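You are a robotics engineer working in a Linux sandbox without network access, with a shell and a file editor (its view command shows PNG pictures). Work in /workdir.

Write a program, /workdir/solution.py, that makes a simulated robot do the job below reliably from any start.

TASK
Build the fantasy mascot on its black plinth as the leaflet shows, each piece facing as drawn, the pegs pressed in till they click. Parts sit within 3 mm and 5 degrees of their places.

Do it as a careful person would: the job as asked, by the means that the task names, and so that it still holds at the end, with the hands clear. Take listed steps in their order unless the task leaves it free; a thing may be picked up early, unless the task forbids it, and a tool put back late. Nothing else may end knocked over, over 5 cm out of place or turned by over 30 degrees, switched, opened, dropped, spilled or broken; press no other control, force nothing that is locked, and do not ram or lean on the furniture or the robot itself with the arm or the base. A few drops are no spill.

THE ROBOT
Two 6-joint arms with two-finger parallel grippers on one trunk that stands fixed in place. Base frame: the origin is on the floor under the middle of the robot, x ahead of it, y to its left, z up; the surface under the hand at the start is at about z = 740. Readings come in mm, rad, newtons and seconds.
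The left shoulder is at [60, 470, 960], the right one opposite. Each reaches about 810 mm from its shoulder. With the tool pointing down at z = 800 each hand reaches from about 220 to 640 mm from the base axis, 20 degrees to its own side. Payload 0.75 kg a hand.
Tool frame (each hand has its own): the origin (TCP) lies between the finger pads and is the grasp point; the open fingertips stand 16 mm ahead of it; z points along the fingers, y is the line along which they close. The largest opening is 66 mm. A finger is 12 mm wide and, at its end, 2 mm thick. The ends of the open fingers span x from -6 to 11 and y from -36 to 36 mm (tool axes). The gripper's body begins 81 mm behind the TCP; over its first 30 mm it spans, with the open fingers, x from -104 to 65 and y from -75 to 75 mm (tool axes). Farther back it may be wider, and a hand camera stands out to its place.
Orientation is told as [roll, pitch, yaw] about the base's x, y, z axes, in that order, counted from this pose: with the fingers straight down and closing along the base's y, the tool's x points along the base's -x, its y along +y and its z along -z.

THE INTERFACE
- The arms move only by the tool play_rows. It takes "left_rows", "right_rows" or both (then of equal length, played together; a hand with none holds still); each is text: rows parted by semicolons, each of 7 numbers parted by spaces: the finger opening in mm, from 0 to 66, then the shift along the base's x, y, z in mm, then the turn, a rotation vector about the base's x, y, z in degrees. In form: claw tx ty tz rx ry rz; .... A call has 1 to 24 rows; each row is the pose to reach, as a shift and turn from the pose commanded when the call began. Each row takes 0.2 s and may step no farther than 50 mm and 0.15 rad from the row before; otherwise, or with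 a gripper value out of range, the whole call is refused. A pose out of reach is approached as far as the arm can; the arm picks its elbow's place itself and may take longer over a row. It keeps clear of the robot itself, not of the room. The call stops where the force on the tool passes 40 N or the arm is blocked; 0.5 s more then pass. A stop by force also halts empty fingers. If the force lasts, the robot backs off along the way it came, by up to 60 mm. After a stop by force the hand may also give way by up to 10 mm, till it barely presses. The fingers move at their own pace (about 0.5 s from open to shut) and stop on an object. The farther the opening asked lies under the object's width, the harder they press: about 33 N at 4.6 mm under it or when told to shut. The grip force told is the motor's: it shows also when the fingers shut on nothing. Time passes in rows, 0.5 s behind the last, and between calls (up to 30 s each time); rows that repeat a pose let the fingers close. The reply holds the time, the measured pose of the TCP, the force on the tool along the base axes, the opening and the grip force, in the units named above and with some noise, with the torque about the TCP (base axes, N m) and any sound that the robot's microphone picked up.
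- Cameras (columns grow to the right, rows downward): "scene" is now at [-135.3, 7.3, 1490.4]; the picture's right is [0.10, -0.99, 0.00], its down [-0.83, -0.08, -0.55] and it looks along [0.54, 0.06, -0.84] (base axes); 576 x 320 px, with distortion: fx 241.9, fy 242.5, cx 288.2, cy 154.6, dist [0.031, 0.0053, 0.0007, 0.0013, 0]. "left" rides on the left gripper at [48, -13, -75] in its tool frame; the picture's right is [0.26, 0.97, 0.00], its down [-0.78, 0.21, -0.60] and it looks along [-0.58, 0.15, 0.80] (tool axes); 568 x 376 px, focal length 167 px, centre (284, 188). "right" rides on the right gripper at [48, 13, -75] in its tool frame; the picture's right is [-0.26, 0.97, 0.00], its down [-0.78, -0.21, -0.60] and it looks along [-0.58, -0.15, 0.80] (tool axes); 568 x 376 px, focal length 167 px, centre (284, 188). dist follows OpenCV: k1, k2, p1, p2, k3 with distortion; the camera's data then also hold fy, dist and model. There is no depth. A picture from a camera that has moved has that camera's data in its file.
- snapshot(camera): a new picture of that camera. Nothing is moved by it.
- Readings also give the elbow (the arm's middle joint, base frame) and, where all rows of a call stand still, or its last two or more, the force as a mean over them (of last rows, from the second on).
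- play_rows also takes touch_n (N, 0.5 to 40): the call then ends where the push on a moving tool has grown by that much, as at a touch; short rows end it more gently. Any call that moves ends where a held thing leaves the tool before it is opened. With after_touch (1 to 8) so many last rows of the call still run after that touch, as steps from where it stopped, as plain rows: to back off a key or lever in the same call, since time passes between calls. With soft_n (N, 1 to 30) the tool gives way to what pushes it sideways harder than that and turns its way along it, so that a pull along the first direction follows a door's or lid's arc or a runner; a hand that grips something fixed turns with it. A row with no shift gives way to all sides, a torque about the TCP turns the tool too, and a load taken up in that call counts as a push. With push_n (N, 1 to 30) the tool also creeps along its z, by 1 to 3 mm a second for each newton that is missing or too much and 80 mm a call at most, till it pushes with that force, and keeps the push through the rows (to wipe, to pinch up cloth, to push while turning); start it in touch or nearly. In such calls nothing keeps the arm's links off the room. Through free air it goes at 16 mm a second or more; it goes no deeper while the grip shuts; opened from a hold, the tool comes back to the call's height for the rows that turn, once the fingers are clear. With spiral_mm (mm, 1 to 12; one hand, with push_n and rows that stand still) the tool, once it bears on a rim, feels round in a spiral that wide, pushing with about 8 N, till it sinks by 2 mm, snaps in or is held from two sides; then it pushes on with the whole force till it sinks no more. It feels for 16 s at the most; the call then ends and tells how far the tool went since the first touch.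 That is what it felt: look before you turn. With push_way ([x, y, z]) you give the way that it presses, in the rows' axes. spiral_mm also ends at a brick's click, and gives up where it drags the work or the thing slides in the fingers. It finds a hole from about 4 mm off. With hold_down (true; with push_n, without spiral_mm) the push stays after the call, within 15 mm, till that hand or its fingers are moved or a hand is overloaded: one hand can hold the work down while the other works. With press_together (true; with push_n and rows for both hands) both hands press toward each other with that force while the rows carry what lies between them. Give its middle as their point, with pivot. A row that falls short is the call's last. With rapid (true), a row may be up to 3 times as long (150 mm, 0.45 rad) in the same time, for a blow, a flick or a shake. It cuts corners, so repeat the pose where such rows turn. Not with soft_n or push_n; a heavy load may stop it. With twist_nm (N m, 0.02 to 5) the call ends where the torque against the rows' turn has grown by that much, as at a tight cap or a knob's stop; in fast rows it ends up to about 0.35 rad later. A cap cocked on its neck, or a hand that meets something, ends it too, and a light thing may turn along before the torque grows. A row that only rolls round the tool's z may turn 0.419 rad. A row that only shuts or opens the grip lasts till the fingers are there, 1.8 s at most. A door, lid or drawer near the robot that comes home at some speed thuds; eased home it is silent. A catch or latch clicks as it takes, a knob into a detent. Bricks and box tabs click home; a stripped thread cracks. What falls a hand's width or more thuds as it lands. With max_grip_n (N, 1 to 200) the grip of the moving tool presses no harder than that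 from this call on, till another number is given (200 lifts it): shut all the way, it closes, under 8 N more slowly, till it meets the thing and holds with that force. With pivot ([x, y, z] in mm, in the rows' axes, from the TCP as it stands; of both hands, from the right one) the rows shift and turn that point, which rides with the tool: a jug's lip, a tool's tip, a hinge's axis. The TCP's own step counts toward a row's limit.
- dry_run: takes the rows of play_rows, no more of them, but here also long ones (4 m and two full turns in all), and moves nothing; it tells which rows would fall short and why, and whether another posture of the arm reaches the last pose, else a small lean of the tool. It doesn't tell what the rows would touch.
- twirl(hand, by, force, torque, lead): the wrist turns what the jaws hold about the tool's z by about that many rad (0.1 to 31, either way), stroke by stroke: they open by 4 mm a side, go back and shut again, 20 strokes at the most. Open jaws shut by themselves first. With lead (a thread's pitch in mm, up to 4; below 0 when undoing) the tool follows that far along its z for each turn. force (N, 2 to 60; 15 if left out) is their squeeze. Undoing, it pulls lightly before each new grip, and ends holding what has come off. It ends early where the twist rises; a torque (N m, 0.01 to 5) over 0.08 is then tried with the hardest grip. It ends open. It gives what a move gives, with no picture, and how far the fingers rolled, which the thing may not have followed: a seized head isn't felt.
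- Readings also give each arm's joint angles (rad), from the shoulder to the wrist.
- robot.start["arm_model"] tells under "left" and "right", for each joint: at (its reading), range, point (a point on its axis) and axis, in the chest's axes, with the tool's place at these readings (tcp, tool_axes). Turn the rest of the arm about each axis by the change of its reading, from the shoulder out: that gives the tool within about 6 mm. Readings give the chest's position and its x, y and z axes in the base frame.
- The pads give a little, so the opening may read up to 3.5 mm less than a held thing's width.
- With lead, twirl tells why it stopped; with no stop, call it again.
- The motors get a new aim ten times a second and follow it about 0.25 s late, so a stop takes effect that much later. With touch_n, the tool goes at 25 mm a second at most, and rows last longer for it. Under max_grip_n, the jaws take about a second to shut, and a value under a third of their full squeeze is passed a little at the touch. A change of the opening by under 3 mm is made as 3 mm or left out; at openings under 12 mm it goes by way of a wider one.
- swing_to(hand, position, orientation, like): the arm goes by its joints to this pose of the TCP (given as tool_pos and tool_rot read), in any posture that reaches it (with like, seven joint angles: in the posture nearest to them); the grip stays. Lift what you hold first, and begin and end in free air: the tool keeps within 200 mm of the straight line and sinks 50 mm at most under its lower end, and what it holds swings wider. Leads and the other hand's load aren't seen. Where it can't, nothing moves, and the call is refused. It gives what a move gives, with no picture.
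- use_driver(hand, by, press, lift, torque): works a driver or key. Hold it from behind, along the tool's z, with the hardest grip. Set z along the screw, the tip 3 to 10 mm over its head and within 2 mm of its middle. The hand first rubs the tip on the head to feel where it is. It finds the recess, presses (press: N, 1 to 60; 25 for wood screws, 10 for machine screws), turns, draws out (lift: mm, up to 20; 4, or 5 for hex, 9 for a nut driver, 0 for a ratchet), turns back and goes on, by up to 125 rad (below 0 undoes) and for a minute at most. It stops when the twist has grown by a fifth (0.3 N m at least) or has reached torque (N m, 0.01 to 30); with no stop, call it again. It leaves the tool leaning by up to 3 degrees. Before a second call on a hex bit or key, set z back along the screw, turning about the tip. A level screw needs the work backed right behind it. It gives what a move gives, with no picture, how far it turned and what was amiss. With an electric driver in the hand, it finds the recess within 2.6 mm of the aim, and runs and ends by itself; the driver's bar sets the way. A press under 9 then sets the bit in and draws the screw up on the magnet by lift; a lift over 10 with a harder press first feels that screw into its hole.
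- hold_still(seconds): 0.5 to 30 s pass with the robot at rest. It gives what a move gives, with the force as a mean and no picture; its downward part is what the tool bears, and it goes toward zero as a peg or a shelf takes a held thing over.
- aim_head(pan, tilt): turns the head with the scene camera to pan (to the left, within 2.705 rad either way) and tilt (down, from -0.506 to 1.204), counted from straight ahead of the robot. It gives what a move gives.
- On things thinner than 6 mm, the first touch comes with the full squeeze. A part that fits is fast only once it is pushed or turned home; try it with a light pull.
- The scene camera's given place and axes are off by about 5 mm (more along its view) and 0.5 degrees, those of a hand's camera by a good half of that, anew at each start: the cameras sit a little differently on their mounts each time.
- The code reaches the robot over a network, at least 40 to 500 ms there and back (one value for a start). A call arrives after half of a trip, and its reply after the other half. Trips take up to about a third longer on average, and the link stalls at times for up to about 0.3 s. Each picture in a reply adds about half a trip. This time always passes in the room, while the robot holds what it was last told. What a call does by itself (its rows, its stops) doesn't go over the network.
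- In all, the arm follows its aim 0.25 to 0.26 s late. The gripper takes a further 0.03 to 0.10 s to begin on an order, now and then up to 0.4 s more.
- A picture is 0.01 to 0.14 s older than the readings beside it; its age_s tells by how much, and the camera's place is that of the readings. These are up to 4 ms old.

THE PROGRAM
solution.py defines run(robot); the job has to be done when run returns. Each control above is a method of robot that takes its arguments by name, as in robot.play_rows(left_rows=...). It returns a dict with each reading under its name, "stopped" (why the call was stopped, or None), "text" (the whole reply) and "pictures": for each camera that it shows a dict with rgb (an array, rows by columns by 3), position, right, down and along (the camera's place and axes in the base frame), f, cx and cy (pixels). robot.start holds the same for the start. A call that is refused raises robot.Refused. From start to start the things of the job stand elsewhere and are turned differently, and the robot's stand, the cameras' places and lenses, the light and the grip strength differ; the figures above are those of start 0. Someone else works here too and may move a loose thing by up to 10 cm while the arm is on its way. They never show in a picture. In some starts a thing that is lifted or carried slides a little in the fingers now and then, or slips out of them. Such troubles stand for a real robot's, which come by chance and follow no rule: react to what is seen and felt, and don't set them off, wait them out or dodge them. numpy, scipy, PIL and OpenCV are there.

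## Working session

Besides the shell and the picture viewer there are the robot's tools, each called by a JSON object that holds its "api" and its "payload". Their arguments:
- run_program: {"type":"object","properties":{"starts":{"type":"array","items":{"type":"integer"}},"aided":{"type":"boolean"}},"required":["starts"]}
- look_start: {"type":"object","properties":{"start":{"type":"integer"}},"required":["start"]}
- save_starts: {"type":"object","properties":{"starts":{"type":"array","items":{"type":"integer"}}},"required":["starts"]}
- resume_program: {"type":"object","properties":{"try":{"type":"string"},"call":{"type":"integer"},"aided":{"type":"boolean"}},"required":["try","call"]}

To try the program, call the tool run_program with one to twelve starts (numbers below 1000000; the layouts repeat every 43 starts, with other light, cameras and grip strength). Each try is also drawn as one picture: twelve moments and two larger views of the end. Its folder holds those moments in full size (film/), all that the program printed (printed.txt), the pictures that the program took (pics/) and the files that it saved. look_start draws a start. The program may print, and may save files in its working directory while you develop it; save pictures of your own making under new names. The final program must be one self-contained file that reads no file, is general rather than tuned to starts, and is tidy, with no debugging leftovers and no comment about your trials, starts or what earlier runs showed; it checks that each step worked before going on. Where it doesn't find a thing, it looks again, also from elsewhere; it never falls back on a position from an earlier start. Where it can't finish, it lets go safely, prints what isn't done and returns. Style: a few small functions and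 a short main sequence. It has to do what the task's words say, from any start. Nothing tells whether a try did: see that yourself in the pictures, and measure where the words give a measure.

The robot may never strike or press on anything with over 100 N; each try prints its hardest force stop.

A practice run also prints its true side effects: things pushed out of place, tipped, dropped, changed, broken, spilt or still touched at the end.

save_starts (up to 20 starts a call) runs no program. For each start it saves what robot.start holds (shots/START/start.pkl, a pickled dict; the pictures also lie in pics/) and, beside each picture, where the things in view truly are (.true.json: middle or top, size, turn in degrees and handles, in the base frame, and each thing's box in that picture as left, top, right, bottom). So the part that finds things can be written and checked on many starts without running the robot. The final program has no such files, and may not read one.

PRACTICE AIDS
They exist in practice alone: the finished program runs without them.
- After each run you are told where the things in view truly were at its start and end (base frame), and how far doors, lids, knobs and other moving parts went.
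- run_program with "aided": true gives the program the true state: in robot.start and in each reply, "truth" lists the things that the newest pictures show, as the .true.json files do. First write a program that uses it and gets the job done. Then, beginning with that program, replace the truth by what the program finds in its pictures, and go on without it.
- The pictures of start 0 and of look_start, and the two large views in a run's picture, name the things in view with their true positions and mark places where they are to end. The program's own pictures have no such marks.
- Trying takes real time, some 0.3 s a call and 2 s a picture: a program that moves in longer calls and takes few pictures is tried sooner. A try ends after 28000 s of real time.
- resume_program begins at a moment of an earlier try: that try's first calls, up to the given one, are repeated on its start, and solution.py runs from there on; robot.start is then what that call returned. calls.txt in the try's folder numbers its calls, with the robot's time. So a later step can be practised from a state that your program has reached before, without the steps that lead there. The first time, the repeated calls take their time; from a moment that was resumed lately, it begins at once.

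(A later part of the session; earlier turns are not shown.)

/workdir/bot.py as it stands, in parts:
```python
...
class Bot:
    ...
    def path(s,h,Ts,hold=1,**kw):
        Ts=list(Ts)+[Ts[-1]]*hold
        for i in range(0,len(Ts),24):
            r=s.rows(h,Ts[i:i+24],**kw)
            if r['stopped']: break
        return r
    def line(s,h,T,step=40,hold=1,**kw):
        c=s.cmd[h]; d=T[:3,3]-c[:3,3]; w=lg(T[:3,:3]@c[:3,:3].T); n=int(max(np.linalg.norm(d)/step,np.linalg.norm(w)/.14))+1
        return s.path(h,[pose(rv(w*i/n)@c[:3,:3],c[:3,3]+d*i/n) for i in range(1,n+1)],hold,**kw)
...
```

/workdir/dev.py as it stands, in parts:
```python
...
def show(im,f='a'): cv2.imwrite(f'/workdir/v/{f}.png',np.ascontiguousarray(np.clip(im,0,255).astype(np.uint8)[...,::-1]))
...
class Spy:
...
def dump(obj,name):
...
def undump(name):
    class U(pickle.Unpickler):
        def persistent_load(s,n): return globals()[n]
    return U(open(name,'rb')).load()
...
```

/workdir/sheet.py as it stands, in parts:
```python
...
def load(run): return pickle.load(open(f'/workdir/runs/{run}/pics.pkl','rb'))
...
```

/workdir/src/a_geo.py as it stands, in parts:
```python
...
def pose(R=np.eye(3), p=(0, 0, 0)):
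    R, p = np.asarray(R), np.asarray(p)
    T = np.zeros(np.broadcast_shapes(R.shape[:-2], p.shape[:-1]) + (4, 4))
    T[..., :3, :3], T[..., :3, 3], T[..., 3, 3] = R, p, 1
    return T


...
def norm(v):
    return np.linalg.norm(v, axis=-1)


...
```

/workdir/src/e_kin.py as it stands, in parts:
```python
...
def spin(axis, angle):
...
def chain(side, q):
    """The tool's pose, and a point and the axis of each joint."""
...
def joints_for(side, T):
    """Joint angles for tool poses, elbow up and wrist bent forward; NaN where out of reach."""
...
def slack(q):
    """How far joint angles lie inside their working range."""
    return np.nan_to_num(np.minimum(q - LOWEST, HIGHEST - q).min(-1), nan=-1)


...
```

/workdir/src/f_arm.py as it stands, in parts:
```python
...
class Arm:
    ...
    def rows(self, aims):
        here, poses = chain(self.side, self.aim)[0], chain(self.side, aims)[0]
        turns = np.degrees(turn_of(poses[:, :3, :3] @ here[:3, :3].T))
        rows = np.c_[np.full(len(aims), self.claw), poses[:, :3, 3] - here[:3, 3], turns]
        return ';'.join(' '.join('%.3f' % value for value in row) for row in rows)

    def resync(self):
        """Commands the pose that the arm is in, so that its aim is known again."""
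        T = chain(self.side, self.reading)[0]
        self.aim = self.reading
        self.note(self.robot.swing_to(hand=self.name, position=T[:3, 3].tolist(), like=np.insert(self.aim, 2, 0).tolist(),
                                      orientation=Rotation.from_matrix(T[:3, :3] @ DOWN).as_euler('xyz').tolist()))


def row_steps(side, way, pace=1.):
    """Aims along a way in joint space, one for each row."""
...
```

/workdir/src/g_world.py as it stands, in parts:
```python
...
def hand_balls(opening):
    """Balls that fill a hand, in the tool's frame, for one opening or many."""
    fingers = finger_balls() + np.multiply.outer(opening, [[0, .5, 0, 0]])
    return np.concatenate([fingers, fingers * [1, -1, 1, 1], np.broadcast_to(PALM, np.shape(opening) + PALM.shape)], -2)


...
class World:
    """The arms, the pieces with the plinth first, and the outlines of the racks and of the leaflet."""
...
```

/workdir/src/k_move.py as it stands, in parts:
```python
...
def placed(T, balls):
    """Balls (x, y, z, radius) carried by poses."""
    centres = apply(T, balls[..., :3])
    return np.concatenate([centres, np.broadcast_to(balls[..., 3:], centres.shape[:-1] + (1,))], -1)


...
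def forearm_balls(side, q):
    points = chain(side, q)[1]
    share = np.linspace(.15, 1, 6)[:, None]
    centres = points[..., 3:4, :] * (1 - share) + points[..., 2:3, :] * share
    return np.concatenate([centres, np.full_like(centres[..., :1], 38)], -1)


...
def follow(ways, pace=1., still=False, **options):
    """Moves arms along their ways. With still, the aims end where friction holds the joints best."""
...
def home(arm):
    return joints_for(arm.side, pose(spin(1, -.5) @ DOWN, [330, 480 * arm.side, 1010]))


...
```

{"api": "run_program", "payload": {"starts": [5,17,19,32,29,9]}}

```text
start 5: the program ran to its end; ended at 266 s after 186 calls; force stops 0; side effects: none; picture: runs/017_start5/film.png
truly, at the start (base frame, mm): mascot plinth middle [487.0, -5.0, 751.0], turned 45.0 degrees; mascot body middle [402.0, 226.0, 773.0], turned -74.0 degrees; front leg middle [686.0, 300.0, 749.0], turned -157.0 degrees; front leg middle [428.0, 365.0, 749.0], turned -10.0 degrees; big hind leg middle [449.0, 455.0, 750.0], turned -6.0 degrees; big hind leg middle [587.0, 143.0, 750.0], turned 6.0 degrees; back spine middle [440.0, -195.0, 771.0], turned -90.0 degrees; back spine middle [440.0, -237.0, 771.0], turned 90.0 degrees; back spine middle [441.0, -282.0, 771.0], turned 0.0 degrees; back spine middle [440.0, -327.0, 771.0], turned -90.0 degrees; back spine middle [440.0, -369.0, 771.0], turned 90.0 degrees; ruffed neck middle [670.0, 363.0, 757.0], turned -139.0 degrees; curved tail middle [667.0, 241.0, 748.0], turned 168.0 degrees; left wing middle [602.0, -471.0, 744.0], turned -126.0 degrees; right wing middle [599.0, -228.0, 800.0], turned -90.0 degrees; mascot head middle [370.0, 392.0, 761.0], turned -52.0 degrees
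truly, at the end (base frame, mm): mascot plinth middle [487.0, -5.0, 751.0], turned 45.0 degrees; mascot body middle [402.0, 226.0, 773.0], turned -74.0 degrees; front leg middle [686.0, 300.0, 749.0], turned -157.0 degrees; front leg middle [428.0, 365.0, 749.0], turned -10.0 degrees; big hind leg middle [449.0, 455.0, 750.0], turned -6.0 degrees; big hind leg middle [632.0, 69.0, 750.0], turned 9.0 degrees; back spine middle [440.0, -195.0, 771.0], turned -90.0 degrees; back spine middle [440.0, -237.0, 771.0], turned 90.0 degrees; back spine middle [441.0, -282.0, 771.0], turned 0.0 degrees; back spine middle [440.0, -327.0, 771.0], turned -90.0 degrees; back spine middle [440.0, -369.0, 771.0], turned 90.0 degrees; ruffed neck middle [670.0, 363.0, 757.0], turned -139.0 degrees; curved tail middle [667.0, 241.0, 748.0], turned 168.0 degrees; left wing middle [602.0, -471.0, 744.0], turned -126.0 degrees; right wing middle [599.0, -228.0, 800.0], turned -90.0 degrees; mascot head middle [370.0, 392.0, 761.0], turned -52.0 degrees

start 17: the program crashed; ended at 382 s after 208 calls; force stops 0; side effects: none; picture: runs/017_start17/film.png
truly, at the start (base frame, mm): mascot plinth middle [454.0, 61.0, 751.0], turned -86.0 degrees; mascot body middle [357.0, 305.0, 773.0], turned -104.0 degrees; front leg middle [319.0, 101.0, 749.0], turned 129.0 degrees; front leg middle [556.0, 176.0, 749.0], turned -7.0 degrees; big hind leg middle [565.0, 477.0, 750.0], turned 28.0 degrees; big hind leg middle [295.0, 33.0, 750.0], turned -114.0 degrees; back spine middle [390.0, -95.0, 771.0], turned -90.0 degrees; back spine middle [390.0, -137.0, 771.0], turned 90.0 degrees; back spine middle [391.0, -182.0, 771.0], turned 0.0 degrees; back spine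 middle [390.0, -227.0, 771.0], turned -90.0 degrees; back spine middle [390.0, -269.0, 771.0], turned 90.0 degrees; ruffed neck middle [465.0, 335.0, 780.0], turned 0.0 degrees; curved tail middle [588.0, 333.0, 748.0], turned -19.0 degrees; left wing middle [621.0, -76.0, 744.0], turned -32.0 degrees; right wing middle [321.0, -243.0, 747.0], turned 151.0 degrees; mascot head middle [341.0, 495.0, 761.0], turned -10.0 degrees
truly, at the end (base frame, mm): mascot plinth middle [454.0, 61.0, 751.0], turned -86.0 degrees; mascot body middle [357.0, 305.0, 773.0], turned -104.0 degrees; front leg middle [319.0, 101.0, 749.0], turned 129.0 degrees; front leg middle [556.0, 176.0, 749.0], turned -7.0 degrees; big hind leg middle [565.0, 477.0, 750.0], turned 28.0 degrees; big hind leg middle [295.0, 33.0, 750.0], turned -114.0 degrees; back spine middle [390.0, -269.0, 771.0], turned 90.0 degrees; ruffed neck middle [465.0, 335.0, 780.0], turned 0.0 degrees; curved tail middle [588.0, 333.0, 748.0], turned -19.0 degrees; left wing middle [621.0, -76.0, 744.0], turned -32.0 degrees; right wing middle [321.0, -243.0, 747.0], turned 151.0 degrees; mascot head middle [341.0, 495.0, 761.0], turned -10.0 degrees; tail flame middle [616.0, 78.0, 747.0], turned -175.0 degrees; left horn middle [272.0, -387.0, 744.0], turned 13.0 degrees; left ear middle [314.0, 160.0, 745.0], turned 170.0 degrees; right ear middle [428.0, -335.0, 745.0], turned -65.0 degrees
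Traceback (most recent call last):
  File "solution.py", line 6, in run
    overview(w);S=calibrate_arms(w);V=sweep(w);w.racks=find_racks(V);take_stock(w,V+[s.view for s in S]);say('done',len(w.things),[k for _,_,ks in SORTS for k in ks if lacking(w,k)])
                                                                     ~~~~~~~~~~^^^^^^^^^^^^^^^^^^^^^^^^^
  File "/workdir/src/m_search.py", line 244, in take_stock
    chosen = look_closely(world, masks, place, size)
  File "/workdir/src/m_search.py", line 227, in look_closely
    masks += [Mask(view)] if view else []
              ~~~~^^^^^^
  File "/workdir/src/m_search.py", line 27, in __init__
    self.view, self.front = view, view.front(world.things)
                                  ~~~~~~~~~~^^^^^^^^^^^^^^
  File "/workdir/src/h_view.py", line 67, in front
    cv2.fillConvexPoly(front, self.outline(solid), float(depth) - 4)
    ~~~~~~~~~~~~~~~~~~^^^^^^^^^^^^^^^^^^^^^^^^^^^^^^^^^^^^^^^^^^^^^^
cv2.error: OpenCV(4.12.0) /io/opencv/modules/imgproc/src/drawing.cpp:2404: error: (-215:Assertion failed) points.checkVector(2, CV_32S) >= 0 in function 'fillConvexPoly'

start 19: the program ran to its end; ended at 272 s after 180 calls; force stops 1, the hardest at 49 N; side effects: none; picture: runs/017_start19/film.png
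truly, at the start (base frame, mm): mascot plinth middle [452.0, 11.0, 751.0], turned -3.0 degrees; mascot body middle [258.0, 135.0, 773.0], turned -79.0 degrees; front leg middle [500.0, 385.0, 749.0], turned 141.0 degrees; front leg middle [417.0, 395.0, 749.0], turned 101.0 degrees; big hind leg middle [633.0, 156.0, 754.0], turned 165.0 degrees; big hind leg middle [549.0, 372.0, 750.0], turned 18.0 degrees; back spine middle [340.0, -195.0, 771.0], turned -90.0 degrees; back spine middle [340.0, -237.0, 771.0], turned 90.0 degrees; back spine middle [341.0, -282.0, 771.0], turned 0.0 degrees; back spine middle [340.0, -327.0, 771.0], turned -90.0 degrees; back spine middle [340.0, -369.0, 771.0], turned 90.0 degrees; ruffed neck middle [244.0, 310.0, 757.0], turned 107.0 degrees; curved tail middle [533.0, 310.0, 748.0], turned -3.0 degrees; left wing middle [616.0, -186.0, 744.0], turned 114.0 degrees; right wing middle [286.0, -476.0, 747.0], turned 164.0 degrees; mascot head middle [324.0, 424.0, 761.0], turned 167.0 degrees
truly, at the end (base frame, mm): mascot plinth middle [452.0, 11.0, 751.0], turned -3.0 degrees; mascot body middle [258.0, 135.0, 773.0], turned -79.0 degrees; front leg middle [500.0, 385.0, 749.0], turned 141.0 degrees; front leg middle [417.0, 395.0, 749.0], turned 101.0 degrees; big hind leg middle [633.0, 156.0, 754.0], turned 165.0 degrees; big hind leg middle [546.0, 370.0, 750.0], turned 14.0 degrees; back spine middle [340.0, -237.0, 771.0], turned 90.0 degrees; back spine middle [341.0, -282.0, 771.0], turned 0.0 degrees; back spine middle [340.0, -327.0, 771.0], turned -90.0 degrees; back spine middle [340.0, -369.0, 771.0], turned 90.0 degrees; ruffed neck middle [244.0, 310.0, 757.0], turned 107.0 degrees; curved tail middle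 [533.0, 310.0, 748.0], turned -3.0 degrees; left wing middle [616.0, -186.0, 744.0], turned 114.0 degrees; right wing middle [286.0, -476.0, 747.0], turned 164.0 degrees; mascot head middle [324.0, 424.0, 761.0], turned 167.0 degrees; tail flame middle [273.0, -36.0, 747.0], turned 85.0 degrees

start 32: the program ran to its end; ended at 215 s after 161 calls; force stops 0; side effects: none; picture: runs/017_start32/film.png
truly, at the start (base frame, mm): mascot plinth middle [520.0, 25.0, 751.0], turned -106.0 degrees; mascot body middle [365.0, 244.0, 773.0], turned 89.0 degrees; front leg middle [408.0, 36.0, 749.0], turned 47.0 degrees; front leg middle [448.0, 459.0, 749.0], turned -48.0 degrees; big hind leg middle [572.0, 436.0, 750.0], turned 120.0 degrees; big hind leg middle [348.0, 67.0, 750.0], turned -145.0 degrees; back spine middle [401.0, -154.0, 771.0], turned -91.0 degrees; back spine middle [400.0, -195.0, 771.0], turned 89.0 degrees; back spine middle [401.0, -241.0, 771.0], turned -1.0 degrees; back spine middle [399.0, -286.0, 771.0], turned -91.0 degrees; back spine middle [398.0, -327.0, 771.0], turned 89.0 degrees; ruffed neck middle [458.0, 407.0, 760.0], turned 54.0 degrees; curved tail middle [599.0, 289.0, 748.0], turned 147.0 degrees; left wing middle [605.0, -340.0, 758.0], turned 9.0 degrees; right wing middle [514.0, -375.0, 759.0], turned 95.0 degrees; mascot head middle [334.0, 483.0, 761.0], turned -163.0 degrees
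truly, at the end (base frame, mm): mascot plinth middle [520.0, 25.0, 751.0], turned -106.0 degrees; mascot body middle [365.0, 244.0, 773.0], turned 89.0 degrees; front leg middle [408.0, 36.0, 749.0], turned 47.0 degrees; front leg middle [448.0, 459.0, 749.0], turned -48.0 degrees; big hind leg middle [572.0, 436.0, 750.0], turned 120.0 degrees; big hind leg middle [348.0, 67.0, 750.0], turned -145.0 degrees; back spine middle [401.0, -154.0, 771.0], turned -91.0 degrees; back spine middle [400.0, -195.0, 771.0], turned 89.0 degrees; back spine middle [401.0, -241.0, 771.0], turned -1.0 degrees; back spine middle [399.0, -286.0, 771.0], turned -91.0 degrees; back spine middle [398.0, -327.0, 771.0], turned 89.0 degrees; ruffed neck middle [458.0, 407.0, 760.0], turned 54.0 degrees; curved tail middle [599.0, 289.0, 748.0], turned 147.0 degrees; left wing middle [605.0, -340.0, 758.0], turned 9.0 degrees; right wing middle [514.0, -375.0, 759.0], turned 95.0 degrees; mascot head middle [334.0, 483.0, 761.0], turned -163.0 degrees

start 29: the program ran to its end; ended at 249 s after 178 calls; force stops 0; side effects: none; picture: runs/017_start29/film.png
truly, at the start (base frame, mm): mascot plinth middle [467.0, -74.0, 751.0], turned -90.0 degrees; mascot body middle [372.0, 183.0, 773.0], turned -91.0 degrees; front leg middle [607.0, -149.0, 749.0], turned 81.0 degrees; front leg middle [346.0, -11.0, 749.0], turned -1.0 degrees; big hind leg middle [617.0, 309.0, 750.0], turned -24.0 degrees; big hind leg middle [614.0, 158.0, 750.0], turned 128.0 degrees; back spine middle [388.0, -252.0, 771.0], turned -80.0 degrees; back spine middle [395.0, -293.0, 771.0], turned 100.0 degrees; back spine middle [404.0, -337.0, 771.0], turned 10.0 degrees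; back spine middle [410.0, -382.0, 771.0], turned -80.0 degrees; back spine middle [417.0, -423.0, 771.0], turned 100.0 degrees; ruffed neck middle [606.0, 77.0, 757.0], turned -54.0 degrees; curved tail middle [517.0, 325.0, 748.0], turned 33.0 degrees; left wing middle [604.0, -432.0, 759.0], turned -7.0 degrees; right wing middle [550.0, -257.0, 800.0], turned -80.0 degrees; mascot head middle [428.0, 377.0, 761.0], turned 78.0 degrees
truly, at the end (base frame, mm): mascot plinth middle [467.0, -74.0, 751.0], turned -90.0 degrees; mascot body middle [372.0, 183.0, 773.0], turned -91.0 degrees; front leg middle [607.0, -149.0, 749.0], turned 81.0 degrees; front leg middle [346.0, -11.0, 749.0], turned -1.0 degrees; big hind leg middle [617.0, 309.0, 750.0], turned -24.0 degrees; big hind leg middle [614.0, 158.0, 750.0], turned 128.0 degrees; back spine middle [388.0, -252.0, 771.0], turned -80.0 degrees; back spine middle [395.0, -293.0, 771.0], turned 100.0 degrees; back spine middle [404.0, -337.0, 771.0], turned 10.0 degrees; back spine middle [410.0, -382.0, 771.0], turned -80.0 degrees; back spine middle [417.0, -423.0, 771.0], turned 100.0 degrees; ruffed neck middle [606.0, 77.0, 757.0], turned -54.0 degrees; curved tail middle [517.0, 325.0, 748.0], turned 33.0 degrees; left wing middle [604.0, -432.0, 759.0], turned -7.0 degrees; right wing middle [550.0, -257.0, 800.0], turned -80.0 degrees; mascot head middle [473.0, 406.0, 762.0], turned 86.0 degrees

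start 9: the program ran to its end; ended at 321 s after 180 calls; force stops 0; side effects: none; picture: runs/017_start9/film.png
truly, at the start (base frame, mm): mascot plinth middle [380.0, -14.0, 751.0], turned 8.0 degrees; mascot body middle [278.0, 201.0, 773.0], turned -83.0 degrees; front leg middle [249.0, 364.0, 749.0], turned 149.0 degrees; front leg middle [330.0, 263.0, 749.0], turned -7.0 degrees; big hind leg middle [464.0, 310.0, 791.0], turned -91.0 degrees; big hind leg middle [503.0, 378.0, 750.0], turned 9.0 degrees; back spine middle [352.0, -190.0, 771.0], turned -88.0 degrees; back spine middle [354.0, -231.0, 771.0], turned 92.0 degrees; back spine middle [357.0, -276.0, 771.0], turned 2.0 degrees; back spine middle [357.0, -321.0, 771.0], turned -88.0 degrees; back spine middle [359.0, -363.0, 771.0], turned 92.0 degrees; ruffed neck middle [568.0, 234.0, 757.0], turned -171.0 degrees; curved tail middle [539.0, 118.0, 748.0], turned -47.0 degrees; left wing middle [567.0, -470.0, 744.0], turned -130.0 degrees; right wing middle [568.0, -313.0, 747.0], turned 150.0 degrees; mascot head middle [392.0, 407.0, 761.0], turned 88.0 degrees
truly, at the end (base frame, mm): mascot plinth middle [380.0, -14.0, 751.0], turned 8.0 degrees; mascot body middle [278.0, 201.0, 773.0], turned -83.0 degrees; front leg middle [249.0, 364.0, 749.0], turned 149.0 degrees; front leg middle [330.0, 263.0, 749.0], turned -7.0 degrees; big hind leg middle [464.0, 310.0, 791.0], turned -91.0 degrees; big hind leg middle [503.0, 378.0, 750.0], turned 9.0 degrees; back spine middle [352.0, -190.0, 771.0], turned -88.0 degrees; back spine middle [354.0, -231.0, 771.0], turned 92.0 degrees; ruffed neck middle [568.0, 234.0, 757.0], turned -171.0 degrees; curved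 tail middle [539.0, 118.0, 748.0], turned -47.0 degrees; left wing middle [567.0, -470.0, 744.0], turned -130.0 degrees; right wing middle [568.0, -313.0, 747.0], turned 150.0 degrees; mascot head middle [392.0, 407.0, 761.0], turned 88.0 degrees; tail flame middle [536.0, -5.0, 747.0], turned -108.0 degrees; left horn middle [255.0, -304.0, 744.0], turned -23.0 degrees; left ear middle [308.0, -459.0, 745.0], turned -40.0 degrees
```

```bash
cd /workdir; for n in 5 17 19 32 29 9; do echo == $n; grep -E "done" runs/017_start$n/say.txt; grep -c "\[(" runs/017_start$n/say.txt; done; cat > t.py <<'E'
from dev import *
w,S,V,M,VV=undump('runs/017_start19/survey.pkl')
for k,m in enumerate(M):
    e=np.abs(m[3]-m[1][-1]).max()
    if e>.08: print(k,m[0],m[-1],m[1].round(2),m[3].round(2),chain(SIDES[m[0]],m[1])[0][:,:3,3].round(),chain(SIDES[m[0]],m[3])[0].round(2))
E
python t.py; grep -n swing runs/017_start19/calls.txt; grep -E "^\[[0-9 ]*\] +\[" runs/017_start17/say.txt | cut -c1-120 | awk 'NR%2==0' | head -50
```

```text
== 5
[265 39] done 20 ['hind leg']
44
== 17
38
== 19
[272 34] done 21 []
43
== 32
[215 33] done 20 ['left horn']
49
== 29
[249 36] done 20 ['head']
39
== 9
[320 34] done 21 []
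43
64 left 174.0 [[ 1.19  0.83  1.06 -0.19  1.23  1.17]
 [ 1.19  0.83  1.06 -0.19  1.23  1.17]
 [ 1.49  0.91  1.13 -0.84  1.26  1.09]
 [ 1.49  0.91  1.13 -0.84  1.26  1.09]] [ 1.41  0.89  1.12 -0.67  1.25  1.1 ] [[296. -28. 827.]
 [296. -28. 827.]
 [246. -53. 819.]
 [246. -53. 819.]] [[ -0.71   0.4    0.58 260.94]
 [  0.57   0.81   0.13 -40.7 ]
 [ -0.42   0.42  -0.81 814.49]
 [  0.     0.     0.     1.  ]]
65 left 177.9 [[ 1.41  0.89  1.11 -0.67  1.26  1.1 ]
 [ 1.41  0.89  1.11 -0.67  1.26  1.1 ]
 [ 0.69  0.93  0.96 -0.74  1.04  1.33]
 [ 0.69  0.93  0.96 -0.74  1.04  1.33]] [ 0.59  0.95  0.87 -0.5   1.04  1.24] [[261. -41. 815.]
 [261. -41. 815.]
 [611. 168. 844.]
 [611. 168. 844.]] [[ -0.77  -0.42   0.48 628.74]
 [ -0.39   0.91   0.17 186.39]
 [ -0.51  -0.05  -0.86 838.66]
 [  0.     0.     0.     1.  ]]
66 left 180.3 [[ 0.59  0.95  0.87 -0.5   1.03  1.24]
 [ 0.59  0.95  0.87 -0.5   1.03  1.24]
 [ 0.52  0.98  0.76 -0.26  1.15  1.29]
 [ 0.52  0.98  0.76 -0.26  1.15  1.29]] [ 0.42  1.03  0.66 -0.03  1.17  1.23] [[629. 186. 839.]
 [629. 186. 839.]
 [631. 198. 844.]
 [631. 198. 844.]] [[ -0.68  -0.69   0.26 647.26]
 [ -0.73   0.68  -0.09 213.88]
 [ -0.12  -0.25  -0.96 834.51]
 [  0.     0.     0.     1.  ]]
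67 left 182.7 [[ 0.42  1.03  0.67 -0.03  1.17  1.23]
 [ 0.42  1.03  0.67 -0.03  1.17  1.23]
 [ 0.33  1.    0.78  0.22  1.13  1.34]
 [ 0.33  1.    0.78  0.22  1.13  1.34]] [0.24 1.08 0.72 0.44 1.14 1.29] [[647. 214. 835.]
 [647. 214. 835.]
 [638. 230. 822.]
 [638. 230. 822.]] [[ -0.39  -0.91   0.12 651.75]
 [ -0.85   0.31  -0.42 247.86]
 [  0.35  -0.27  -0.9  799.02]
 [  0.     0.     0.     1.  ]]
68 left 186.2 [[0.24 1.08 0.73 0.44 1.14 1.28]
 [0.24 1.08 0.73 0.44 1.14 1.28]
 [0.14 0.98 0.86 0.23 1.55 1.02]
 [0.14 0.98 0.86 0.23 1.55 1.02]] [0.05 1.15 0.63 0.39 1.68 1.1 ] [[651. 248. 799.]
 [651. 248. 799.]
 [571. 351. 810.]
 [571. 351. 810.]] [[ -0.4   -0.86  -0.32 587.65]
 [ -0.79   0.5   -0.36 368.18]
 [  0.47   0.11  -0.88 791.47]
 [  0.     0.     0.     1.  ]]
69 left 188.0 [[ 0.05  1.14  0.64  0.39  1.67  1.1 ]
 [ 0.05  1.04  0.64  0.39  1.67  1.1 ]
 [ 0.31  0.95  0.85 -0.09  1.55  1.08]
 [ 0.31  0.95  0.85 -0.09  1.55  1.08]] [0.   1.23 0.44 0.48 1.77 1.19] [[587. 368. 792.]
 [601. 368. 845.]
 [570. 325. 823.]
 [570. 325. 823.]] [[ -0.31  -0.91  -0.29 603.65]
 [ -0.79   0.42  -0.45 378.77]
 [  0.53   0.08  -0.84 805.06]
 [  0.     0.     0.     1.  ]]
70 left 189.6 [[ 0.    1.22  0.46  0.48  1.76  1.18]
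 [ 0.    1.22  0.46  0.48  1.76  1.18]
 [ 0.32  1.03  0.7  -0.12  1.7   1.31]
 [ 0.32  1.03  0.7  -0.12  1.7   1.31]] [-0.02  1.23  0.46  0.53  1.76  1.2 ] [[603. 379. 804.]
 [603. 379. 804.]
 [568. 325. 824.]
 [568. 325. 824.]] [[ -0.27  -0.92  -0.28 604.5 ]
 [ -0.78   0.38  -0.5  382.16]
 [  0.57   0.08  -0.82 803.65]
 [  0.     0.     0.     1.  ]]
71 left 191.7 [[-0.02  1.22  0.48  0.53  1.75  1.2 ]
 [-0.02  1.12  0.48  0.53  1.75  1.2 ]
 [ 0.28  1.03  0.82 -0.36  1.77  1.26]
 [ 0.28  1.03  0.82 -0.36  1.77  1.26]] [-0.03  1.23  0.48  0.55  1.75  1.2 ] [[604. 382. 803.]
 [617. 382. 858.]
 [545. 400. 813.]
 [545. 400. 813.]] [[ -0.26  -0.93  -0.27 604.75]
 [ -0.77   0.37  -0.53 383.82]
 [  0.59   0.08  -0.8  802.26]
 [  0.     0.     0.     1.  ]]
72 left 193.3 [[-0.03  1.22  0.49  0.55  1.74  1.19]
 [-0.03  1.12  0.49  0.55  1.74  1.19]
 [ 0.24  1.03  0.81 -0.28  1.83  1.67]
 [ 0.24  1.03  0.81 -0.28  1.83  1.67]] [-0.07  1.23  0.56  0.67  1.69  1.17] [[604. 384. 802.]
 [617. 384. 857.]
 [537. 407. 819.]
 [537. 407. 819.]] [[ -0.2   -0.95  -0.24 606.01]
 [ -0.71   0.31  -0.63 382.1 ]
 [  0.68   0.04  -0.73 793.03]
 [  0.     0.     0.     1.  ]]
73 left 195.1 [[-0.07  1.23  0.56  0.67  1.69  1.17]
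 [-0.07  1.13  0.56  0.67  1.69  1.17]
 [ 0.29  1.    0.83 -0.31  1.71  0.71]
 [ 0.29  1.    0.83 -0.31  1.71  0.71]] [-0.07  1.24  0.56  0.68  1.69  1.17] [[606. 382. 793.]
 [620. 383. 848.]
 [556. 384. 821.]
 [556. 384. 821.]] [[ -0.2   -0.95  -0.25 604.91]
 [ -0.7    0.31  -0.64 380.21]
 [  0.69   0.04  -0.72 789.58]
 [  0.     0.     0.     1.  ]]
74 left 198.6 [[-0.07  1.23  0.58  0.68  1.67  1.16]
 [-0.07  1.13  0.58  0.68  1.67  1.16]
 [-0.27  0.86  1.4   0.51  1.56  0.73]
 [-0.27  0.86  1.4   0.51  1.56  0.73]] [-0.21  1.1   1.07  1.37  1.3   0.93] [[604. 380. 788.]
 [618. 381. 842.]
 [460. 478. 783.]
 [460. 478. 783.]] [[  0.02  -0.95   0.31 651.23]
 [ -0.33  -0.3   -0.9  403.3 ]
 [  0.95  -0.08  -0.31 811.79]
 [  0.     0.     0.     1.  ]]
1:1 0.9 s swing_to
2:2 1.8 s swing_to
138:138 199.6 s swing_to
[138 10]     [356. 297. 780.] [('body', 0.05)]
[146 12]     [353. 491. 765.] [('head', 0.09)]
[162 14]     [605. -69. 760.] [('left wing', 0.1), ('right wing', 0.16)]
[174 15]     [ 333. -231.  760.] [('right wing', 0.08)]
[182 17]     [465. 335. 779.] [('neck', 0.2)]
[193 18]     [563. 474. 758.] [('hind leg', 0.12)]
[205 19]     [615.  71. 753.] []
[218 20]     [291.  34. 755.] [('hind leg', 0.14)]
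[231 21]     [591. 325. 755.] [('tail', 0.21)]
[244 22]     [ 358. -620.  830.] []
[255 24]     [ 504. -627.  835.] []
[263 24]     [ 542. -627.  834.] []
[263 25]     [ 432. -630.  836.] []
[263 25]     [ 469. -627.  844.] []
[263 26]     [616.  70. 753.] [('flame', 0.15)]
[274 27]     [444. -78. 748.] []
[282 28]     [486. -78. 748.] []
[291 30]     [ 394. -182.  773.] [('spine', 0.17)]
[299 31]     [393. -96. 774.] [('spine', 0.17)]
[308 32]     [410. -75. 747.] [('spine', 0.99)]
[318 34]     [464. -78. 748.] []
[327 35]     [ 393. -227.  774.] [('spine', 0.17)]
[331 36]     [ 393. -137.  773.] [('spine', 0.18)]
[342 38]     [ 436. -339.  750.] [('right ear', 0.16), ('left ear', 0.26)]
[355 40]     [309. 161. 749.] [('left ear', 0.13)]
[368 42]     [ 623. -184.  750.] [('right horn', 0.22), ('left horn', 0.41)]
```

```bash
cd /workdir; sed -n 112,122p runs/017_start19/calls.txt; cp solution.py bak/sol_survey.py; cat > solution.py <<'E'
def run(robot):
    print(robot.start['text'][:900]); print({k:v for k,v in robot.start.items() if k not in('text','pictures','arm_model') and not k.startswith(('left','right'))})
E
```

```text
112 164.6 s snapshot
113 168.5 s play_rows
114 168.7 s snapshot
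115 171.6 s play_rows
116 171.8 s snapshot
117 174.0 s play_rows
118 174.3 s snapshot
119 177.9 s play_rows
120 178.2 s snapshot
121 180.3 s play_rows
122 180.6 s snapshot
```

{"api": "resume_program", "payload": {"try": "017_start19", "call": 117}}

```text
start 19: the program ran to its end; ended at 174 s after 0 calls; force stops 0; side effects: none; picture: runs/018_start19/film.png
truly, at the start (base frame, mm): mascot plinth middle [452.0, 11.0, 751.0], turned -3.0 degrees; mascot body middle [258.0, 135.0, 773.0], turned -79.0 degrees; front leg middle [500.0, 385.0, 749.0], turned 141.0 degrees; front leg middle [417.0, 395.0, 749.0], turned 101.0 degrees; big hind leg middle [633.0, 156.0, 754.0], turned 165.0 degrees; big hind leg middle [549.0, 372.0, 750.0], turned 18.0 degrees; back spine middle [340.0, -195.0, 771.0], turned -90.0 degrees; back spine middle [340.0, -237.0, 771.0], turned 90.0 degrees; back spine middle [341.0, -282.0, 771.0], turned 0.0 degrees; back spine middle [340.0, -327.0, 771.0], turned -90.0 degrees; back spine middle [340.0, -369.0, 771.0], turned 90.0 degrees; ruffed neck middle [244.0, 310.0, 757.0], turned 107.0 degrees; curved tail middle [533.0, 310.0, 748.0], turned -3.0 degrees; left wing middle [616.0, -186.0, 744.0], turned 114.0 degrees; right wing middle [286.0, -476.0, 747.0], turned 164.0 degrees; mascot head middle [324.0, 424.0, 761.0], turned 167.0 degrees
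truly, at the end (base frame, mm): mascot plinth middle [452.0, 11.0, 751.0], turned -3.0 degrees; mascot body middle [258.0, 135.0, 773.0], turned -79.0 degrees; front leg middle [500.0, 385.0, 749.0], turned 141.0 degrees; front leg middle [417.0, 395.0, 749.0], turned 101.0 degrees; big hind leg middle [633.0, 156.0, 754.0], turned 165.0 degrees; big hind leg middle [549.0, 372.0, 750.0], turned 18.0 degrees; ruffed neck middle [244.0, 310.0, 757.0], turned 107.0 degrees; curved tail middle [533.0, 310.0, 748.0], turned -3.0 degrees; left wing middle [616.0, -186.0, 744.0], turned 114.0 degrees; right wing middle [286.0, -476.0, 747.0], turned 164.0 degrees; mascot head middle [324.0, 424.0, 761.0], turned 167.0 degrees; left horn middle [521.0, -447.0, 744.0], turned -21.0 degrees; left ear middle [502.0, -469.0, 745.0], turned -134.0 degrees; right horn middle [242.0, -239.0, 747.0], turned -32.0 degrees; right ear middle [449.0, -139.0, 745.0], turned -36.0 degrees; large drying block middle [420.0, -282.0, 751.0], turned -90.0 degrees
t: 174.0
left_tool_pos: [250.3, -48.6, 817.1]
left_tool_rot: [0.459, -0.482, -0.653]
left_ft_force: [1.3, -2.0, 1.3]
left_moment: [-0.11, 0.13, -0.04]
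left_opening: 66.0
left_grasp_force: 0.1
left_joint angles: [1.44, 0.892, 0.0, 1.112, -0.693, 1.251, 1.166]
left_elbow: [94.9, 201.0, 1102.0]
left hand out of reach, approached as far as the arm can: row 6 (row 6: the arm would meet the robot's body; short by 12.0 mm and 0.14 rad)
right_tool_pos: [320.2, -501.5, 832.4]
right_tool_rot: [-0.253, -0.065, -1.041]
right_ft_force: [2.4, 0.2, -1.8]
right_moment: [0.0, 0.07, -0.03]
right_opening: 66.0
right_grasp_force: 0.0
right_joint angles: [0.014, 0.129, 0.0, 2.286, -0.223, 0.929, 1.215]
right_elbow: [158.1, -469.0, 1250.0]
left joints allow a turn about the tool's z of: [0.0, -1.047]
chest position: [0.0, -0.1, 959.9]
chest axes: [[1.0, 0.0, 0.0], [0.0, 1.0, 0.0], [0.0, 0.0, 1.0]]
head pan, t
{'stopped': None, 't': 174.0, 'chest position': [0.0, -0.1, 959.9], 'chest axes': [[1.0, 0.0, 0.0], [0.0, 1.0, 0.0], [0.0, 0.0, 1.0]], 'head pan, tilt': [-0.002, 0.75]}
```

```bash
cd /workdir; cat > solution.py <<'E'
import sys; sys.path.insert(0,'/workdir')
from dev import *
def run(robot):
    w=World(Spy(robot))
    for a in w.arms: a.resync()
    follow({a:np.array([a.q,home(a)]) for a in w.arms})
    a=w.arms[0];rng=np.random.default_rng(1);out=[]
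    while len(out)<500:
        tilt=np.arccos(rng.uniform(0,1));R=spin(2,rng.uniform(-3.14,3.14))@spin(1,tilt)@DOWN@spin(2,rng.uniform(-3.14,3.14))
        T=pose(R,rng.uniform([130,-200,760],[330,650,950]));q=joints_for(1,T)
        if slack(q)<.05: continue
        mid=q.copy();mid[0]=np.clip(q[0],0,.8) 
        way=row_steps(1,np.array([a.aim,mid,q]),1.);way=way[np.unique(np.linspace(0,len(way)-1,14).round().astype(int))]
        try: r=robot.dry_run(left_rows=a.rows(way))
        except robot.Refused as e: continue
        out.append((way,r['text']))
    pickle.dump(out,open('dry.pkl','wb'))
E
```

```text
(no output)
```

{"api": "run_program", "payload": {"starts": [0]}}

```text
start 0: the program ran to its end; ended at 102 s after 503 calls; force stops 0; side effects: none; picture: runs/019_start0/film.png
truly, at the start (base frame, mm): mascot plinth middle [465.0, -20.0, 751.0], turned -90.0 degrees; mascot body middle [329.0, 87.0, 773.0], turned 78.0 degrees; front leg middle [600.0, 235.0, 749.0], turned -2.0 degrees; front leg middle [289.0, 241.0, 749.0], turned 121.0 degrees; big hind leg middle [445.0, 363.0, 750.0], turned 91.0 degrees; big hind leg middle [581.0, -99.0, 750.0], turned -99.0 degrees; back spine middle [379.0, -188.0, 771.0], turned -95.0 degrees; back spine middle [376.0, -230.0, 771.0], turned 85.0 degrees; back spine middle [373.0, -275.0, 771.0], turned -5.0 degrees; back spine middle [368.0, -320.0, 771.0], turned -95.0 degrees; back spine middle [364.0, -361.0, 771.0], turned 85.0 degrees; ruffed neck middle [520.0, 482.0, 757.0], turned 104.0 degrees; curved tail middle [594.0, 50.0, 748.0], turned 87.0 degrees; left wing middle [468.0, -438.0, 754.0], turned -52.0 degrees; right wing middle [666.0, -242.0, 747.0], turned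 178.0 degrees; mascot head middle [319.0, 326.0, 761.0], turned 117.0 degrees
truly, at the end (base frame, mm): mascot plinth middle [465.0, -20.0, 751.0], turned -90.0 degrees; mascot body middle [329.0, 87.0, 773.0], turned 78.0 degrees; front leg middle [600.0, 235.0, 749.0], turned -2.0 degrees; front leg middle [289.0, 241.0, 749.0], turned 121.0 degrees; big hind leg middle [445.0, 363.0, 750.0], turned 91.0 degrees; big hind leg middle [581.0, -99.0, 750.0], turned -99.0 degrees; back spine middle [379.0, -188.0, 771.0], turned -95.0 degrees; back spine middle [376.0, -230.0, 771.0], turned 85.0 degrees; back spine middle [373.0, -275.0, 771.0], turned -5.0 degrees; back spine middle [368.0, -320.0, 771.0], turned -95.0 degrees; back spine middle [364.0, -361.0, 771.0], turned 85.0 degrees; ruffed neck middle [520.0, 482.0, 757.0], turned 104.0 degrees; curved tail middle [594.0, 50.0, 748.0], turned 87.0 degrees; left wing middle [468.0, -438.0, 754.0], turned -52.0 degrees; right wing middle [666.0, -242.0, 747.0], turned 178.0 degrees; mascot head middle [319.0, 326.0, 761.0], turned 117.0 degrees
```

```bash
cd /workdir; cat > t.py <<'E'
from dev import *
import re,collections
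o=pickle.load(open('runs/019_start0/dry.pkl','rb'))
c=collections.Counter(re.sub(r'[-\d.]+','#',t)[:150] for _,t in o)
for k,v in c.most_common(8): print(v,k)
print([t for _,t in o if 'body' in t][:2])
E
python t.py
```

```text
288 every row is in reach
41 left hand would fall short: row # (row #: the arm would meet the robot's body; short by # mm and # rad; no clear posture reaches the last pose from he
31 left hand would fall short: row #, #, # (row #: the arm would meet the robot's body; short by # mm and # rad; no clear posture reaches the last pose f
26 left hand would fall short: row #, # (row #: the arm would meet the robot's body; short by # mm and # rad; no clear posture reaches the last pose from
13 left hand would fall short: row #, #, #, # (row #: the arm would meet the robot's body; short by # mm and # rad; no clear posture reaches the last pos
11 left hand would fall short: row #, # (row #: joint # at its end (# is at the shoulder); short by # mm and # rad; another posture of the arm reaches th
9 left hand would fall short: row #, #, # (row #: joint # at its end (# is at the shoulder); short by # mm and # rad; another posture of the arm reaches
9 left hand would fall short: row #, #, #, #, # (row #: the arm would meet the robot's body; short by # mm and # rad; no clear posture reaches the last 
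["left hand would fall short: row 9, 10, 11 (row 9: the arm would meet the robot's body; short by 19.0 mm and 0.105 rad; no clear posture reaches the last pose from here)", "left hand would fall short: row 11 (row 11: the arm would meet the robot's body; short by 29.0 mm and 0.087 rad; no clear posture reaches the last pose from here)"]
```

```bash
cd /workdir; cat > t.py <<'E'
from dev import *
import re
o=pickle.load(open('runs/019_start0/dry.pkl','rb'))
Q=[];Y=[]
for way,t in o:
    m=re.search(r'\(row (\d+): (.*?);',t)
    n=int(m[1])-1 if m else len(way)
    for q in way[max(0,n-4):n]: Q.append(q);Y.append(0)
    if m and 'body' in m[2]: Q.append(way[n]);Y.append(1)
Q=np.array(Q);Y=np.array(Y);print(len(Q),Y.sum())
T=chain(1,Q)[0];B=np.concatenate([placed(T,hand_balls(66.)[::3]),placed(T,PALM),forearm_balls(1,Q)],1)
def gap(p,parts=False):
    c,r=B[...,:3],B[...,3]
    d=np.stack([c[...,0]-p[0],np.abs(c[...,1])-p[1],c[...,2]-p[2]],-1);g1=(norm(np.maximum(d,0))+np.minimum(d.max(-1),0)-r).min(1)
    d=np.stack([np.hypot(c[...,0]-p[3],c[...,1]-470)-p[4],c[...,2]-p[5]],-1);g2=(norm(np.maximum(d,0))+np.minimum(d.max(-1),0)-r).min(1)
    return (g1,g2) if parts else np.minimum(g1,g2)
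from scipy.optimize import minimize
f=lambda p:np.logaddexp(0,gap(p)*(2*Y-1)/8).sum()
best=min((minimize(f,p0,method='Nelder-Mead',options=dict(maxfev=1500)) for p0 in([90,100,1100,60,90,900],[120,600,1000,60,80,1000],[100,200,1300,60,110,800])),key=lambda r:r.fun)
print(best.x,best.fun);g=gap(best.x);print(np.sort(g[Y==1])[-25:].round(),np.sort(g[Y==0])[:25].round())
im=np.zeros((900,900,3),np.uint8)
W=chain(1,Q)[1][:,3]
for k in np.argsort(Y):
    c=(255,60,60) if Y[k] else (60,160,60)
    i=(B[k,:,0]-B[k,:,3]).argmin();p=B[k,i]
    cv2.circle(im,(int(700-p[1]),int(400-(p[0]-p[3]))),2,c,-1);cv2.circle(im,(int(700-p[1]),int(1650-p[2])),2,c,-1) if p[0]-p[3]<130 else 0
for x in(0,100,200): cv2.line(im,(0,400-x),(900,400-x),(80,80,80))
for y in(0,200,400,600): cv2.line(im,(700-y,0),(700-y,900),(80,80,80))
for z in(800,900,1000,1100): cv2.line(im,(0,1650-z),(900,1650-z),(80,80,80))
show(im)
E
python t.py
```

```text
2144 144
[175.333 603.152 832.981  14.144 147.046 889.395] 154.86474109610947
[ 3.  3.  4.  4.  4.  4.  5.  5.  6.  7.  8.  9. 11. 11. 11. 13. 14. 15. 23. 25. 29. 31. 33. 39. 42.] [-10.  -9.  -9.  -3.  -3.  -2.  -2.  -2.  -2.  -0.   0.   1.   1.   1.   2.   2.   2.   3.   4.   4.   4.   4.   5.   5.   5.]
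```

View /workdir/v/a.png

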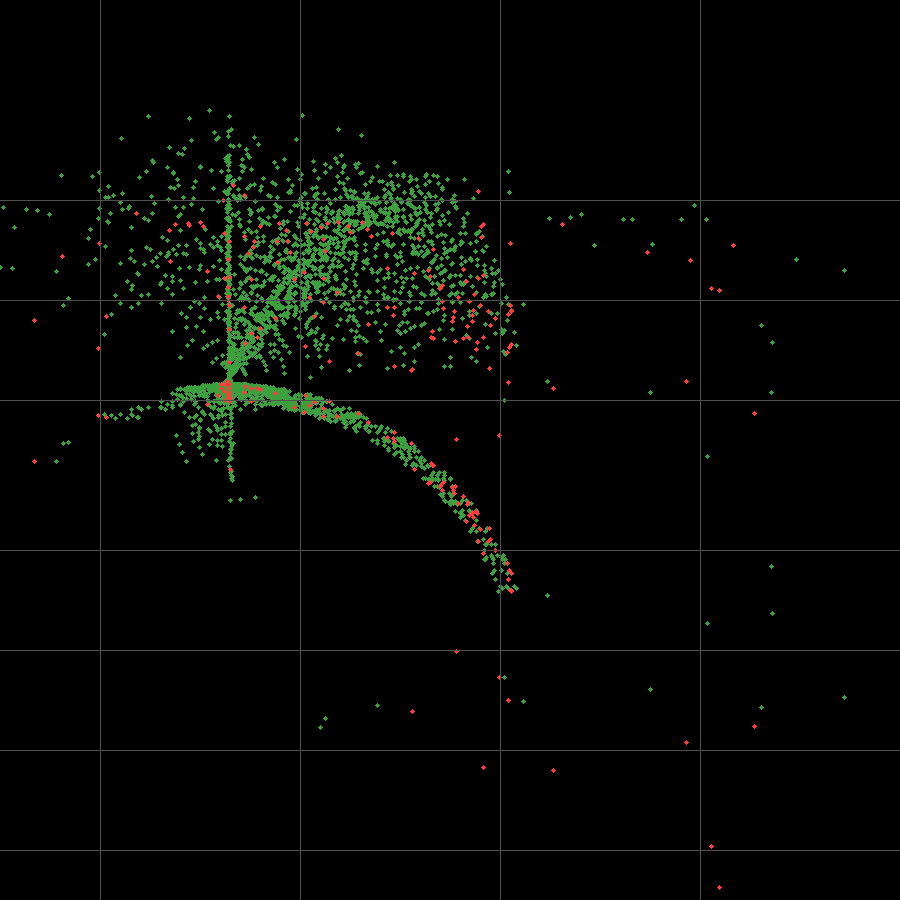

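```bash
cd /workdir; cat > t2.py <<'E'
exec(open('t.py').read().split('B=np.conc')[0])
from scipy.optimize import minimize
def G(p,parts=False):
    balls=np.array([[0,0,p[5],p[6]],[p[7],0,p[8],p[9]],[0,p[10],p[11],p[12]],[0,-p[10],p[11],p[12]],[0,0,-200,p[13]],[-p[14],0,p[15],p[16]]])
    B=placed(T,balls);c,r=B[...,:3],B[...,3]
    d=np.stack([c[...,0]-p[0],c[...,2]-p[1]],-1);g1=(norm(np.maximum(d,0))+np.minimum(d.max(-1),0)-r)
    d=np.stack([np.hypot(c[...,0]-p[2],c[...,1]-470)-p[3],c[...,2]-p[4]],-1);g2=(norm(np.maximum(d,0))+np.minimum(d.max(-1),0)-r)
    return np.c_[g1,g2] if parts else np.minimum(g1,g2).min(1)
p0=np.array([175,833,60,100,890,0,20,46,-90,25,50,-92,26,38,80,-110,25.])
f=lambda p:np.logaddexp(0,G(p)*(2*Y-1)/4).sum()+(((p-p0)/25)**2).sum()
r=minimize(f,p0,method='Powell');print(r.x.round(),r.fun);g=G(r.x);print(np.sort(g[Y==1])[-25:].round(),np.sort(g[Y==0])[:25].round())
print(np.bincount(G(r.x,True)[Y==1].argmin(1)))
for k in np.flatnonzero((Y==1)&(g>8)): print(T[k,:3,3].round(),T[k,:3,2].round(2),T[k,:3,0].round(2),Q[k].round(2),g[k].round())
E
python t2.py
```

```text
2144 144
[ 166.  815.   45.  102.  893.   -9.   46.   51. -106.   22.   46.  -59.   46.   42.   94. -103.   41.] 189.82162706194265
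[ 4.  4.  4.  4.  4.  4.  5.  6.  6.  7.  8.  8.  8.  8.  9. 10. 11. 11. 13. 15. 18. 19. 23. 25. 28.] [-49. -28. -19. -18. -14. -12. -10.  -8.  -8.  -8.  -7.  -7.  -7.  -6.  -6.  -6.  -5.  -5.  -4.  -4.  -2.  -1.  -1.  -1.  -1.]
[50  3  7 24  7 30 10  1  1  6  0  5]
[267. 477. 850.] [ 0.04  0.48 -0.88] [0.99 0.1  0.09] [ 0.42 -0.07  2.57 -0.6   0.93 -2.17] 11.0
[201. 154. 846.] [-0.42  0.41 -0.81] [-0.74  0.36  0.56] [1.06 0.57 1.62 0.17 1.56 0.5 ] 8.0
[348. -27. 771.] [ 0.88 -0.03 -0.47] [-0.46 -0.23 -0.86] [ 1.35  1.01  1.32 -1.35  1.06  2.45] 9.0
[269. 336. 785.] [-0.37 -0.89 -0.25] [ 0.93 -0.34 -0.15] [-0.15  0.77  2.25  1.    1.38  1.83] 15.0
[220. 344. 824.] [-0.15  0.57 -0.81] [-0.32 -0.8  -0.5 ] [ 0.9   0.27  2.28 -0.25  1.2   2.36] 11.0
[196. 450. 891.] [-0.4   0.58 -0.71] [-0.08  0.75  0.65] [ 0.56 -0.01  2.44 -0.28  1.45 -0.63] 8.0
[291. 367. 827.] [-0.14 -0.98 -0.12] [ 0.94 -0.17  0.3 ] [-0.35  0.71  2.32  1.08  1.51  1.36] 10.0
[189. 609. 890.] [ 0.31 -0.81 -0.5 ] [0.89 0.05 0.46] [-1.35  0.26  2.26  0.5   1.58  1.33] 28.0
[215. 553. 769.] [-0.7  -0.7  -0.12] [ 0.49 -0.36 -0.79] [-0.65  0.97  1.87  0.14  1.75  2.54] 8.0
[323. 357. 802.] [ 0.02 -0.92 -0.38] [ 0.98 -0.06  0.18] [-0.27  0.6   2.37  1.26  1.22  1.55] 23.0
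[201. 430. 868.] [-0.42  0.33 -0.85] [0.07 0.94 0.34] [ 0.44 -0.03  2.45 -0.13  1.28 -1.05] 18.0
[171. 328. 902.] [-0.53 -0.72 -0.46] [ 0.85 -0.42 -0.31] [-0.01  0.04  2.6   0.81  1.42  2.33] 25.0
[268. 343. 768.] [-0.41  0.9  -0.16] [ 0.9   0.37 -0.23] [ 0.81  1.02  1.66 -0.34  1.86 -1.95] 19.0
[234. 472. 926.] [ 0.42 -0.9  -0.07] [-0.75 -0.3  -0.59] [-1.11  0.27  2.65  0.89  1.64 -2.03] 13.0
```

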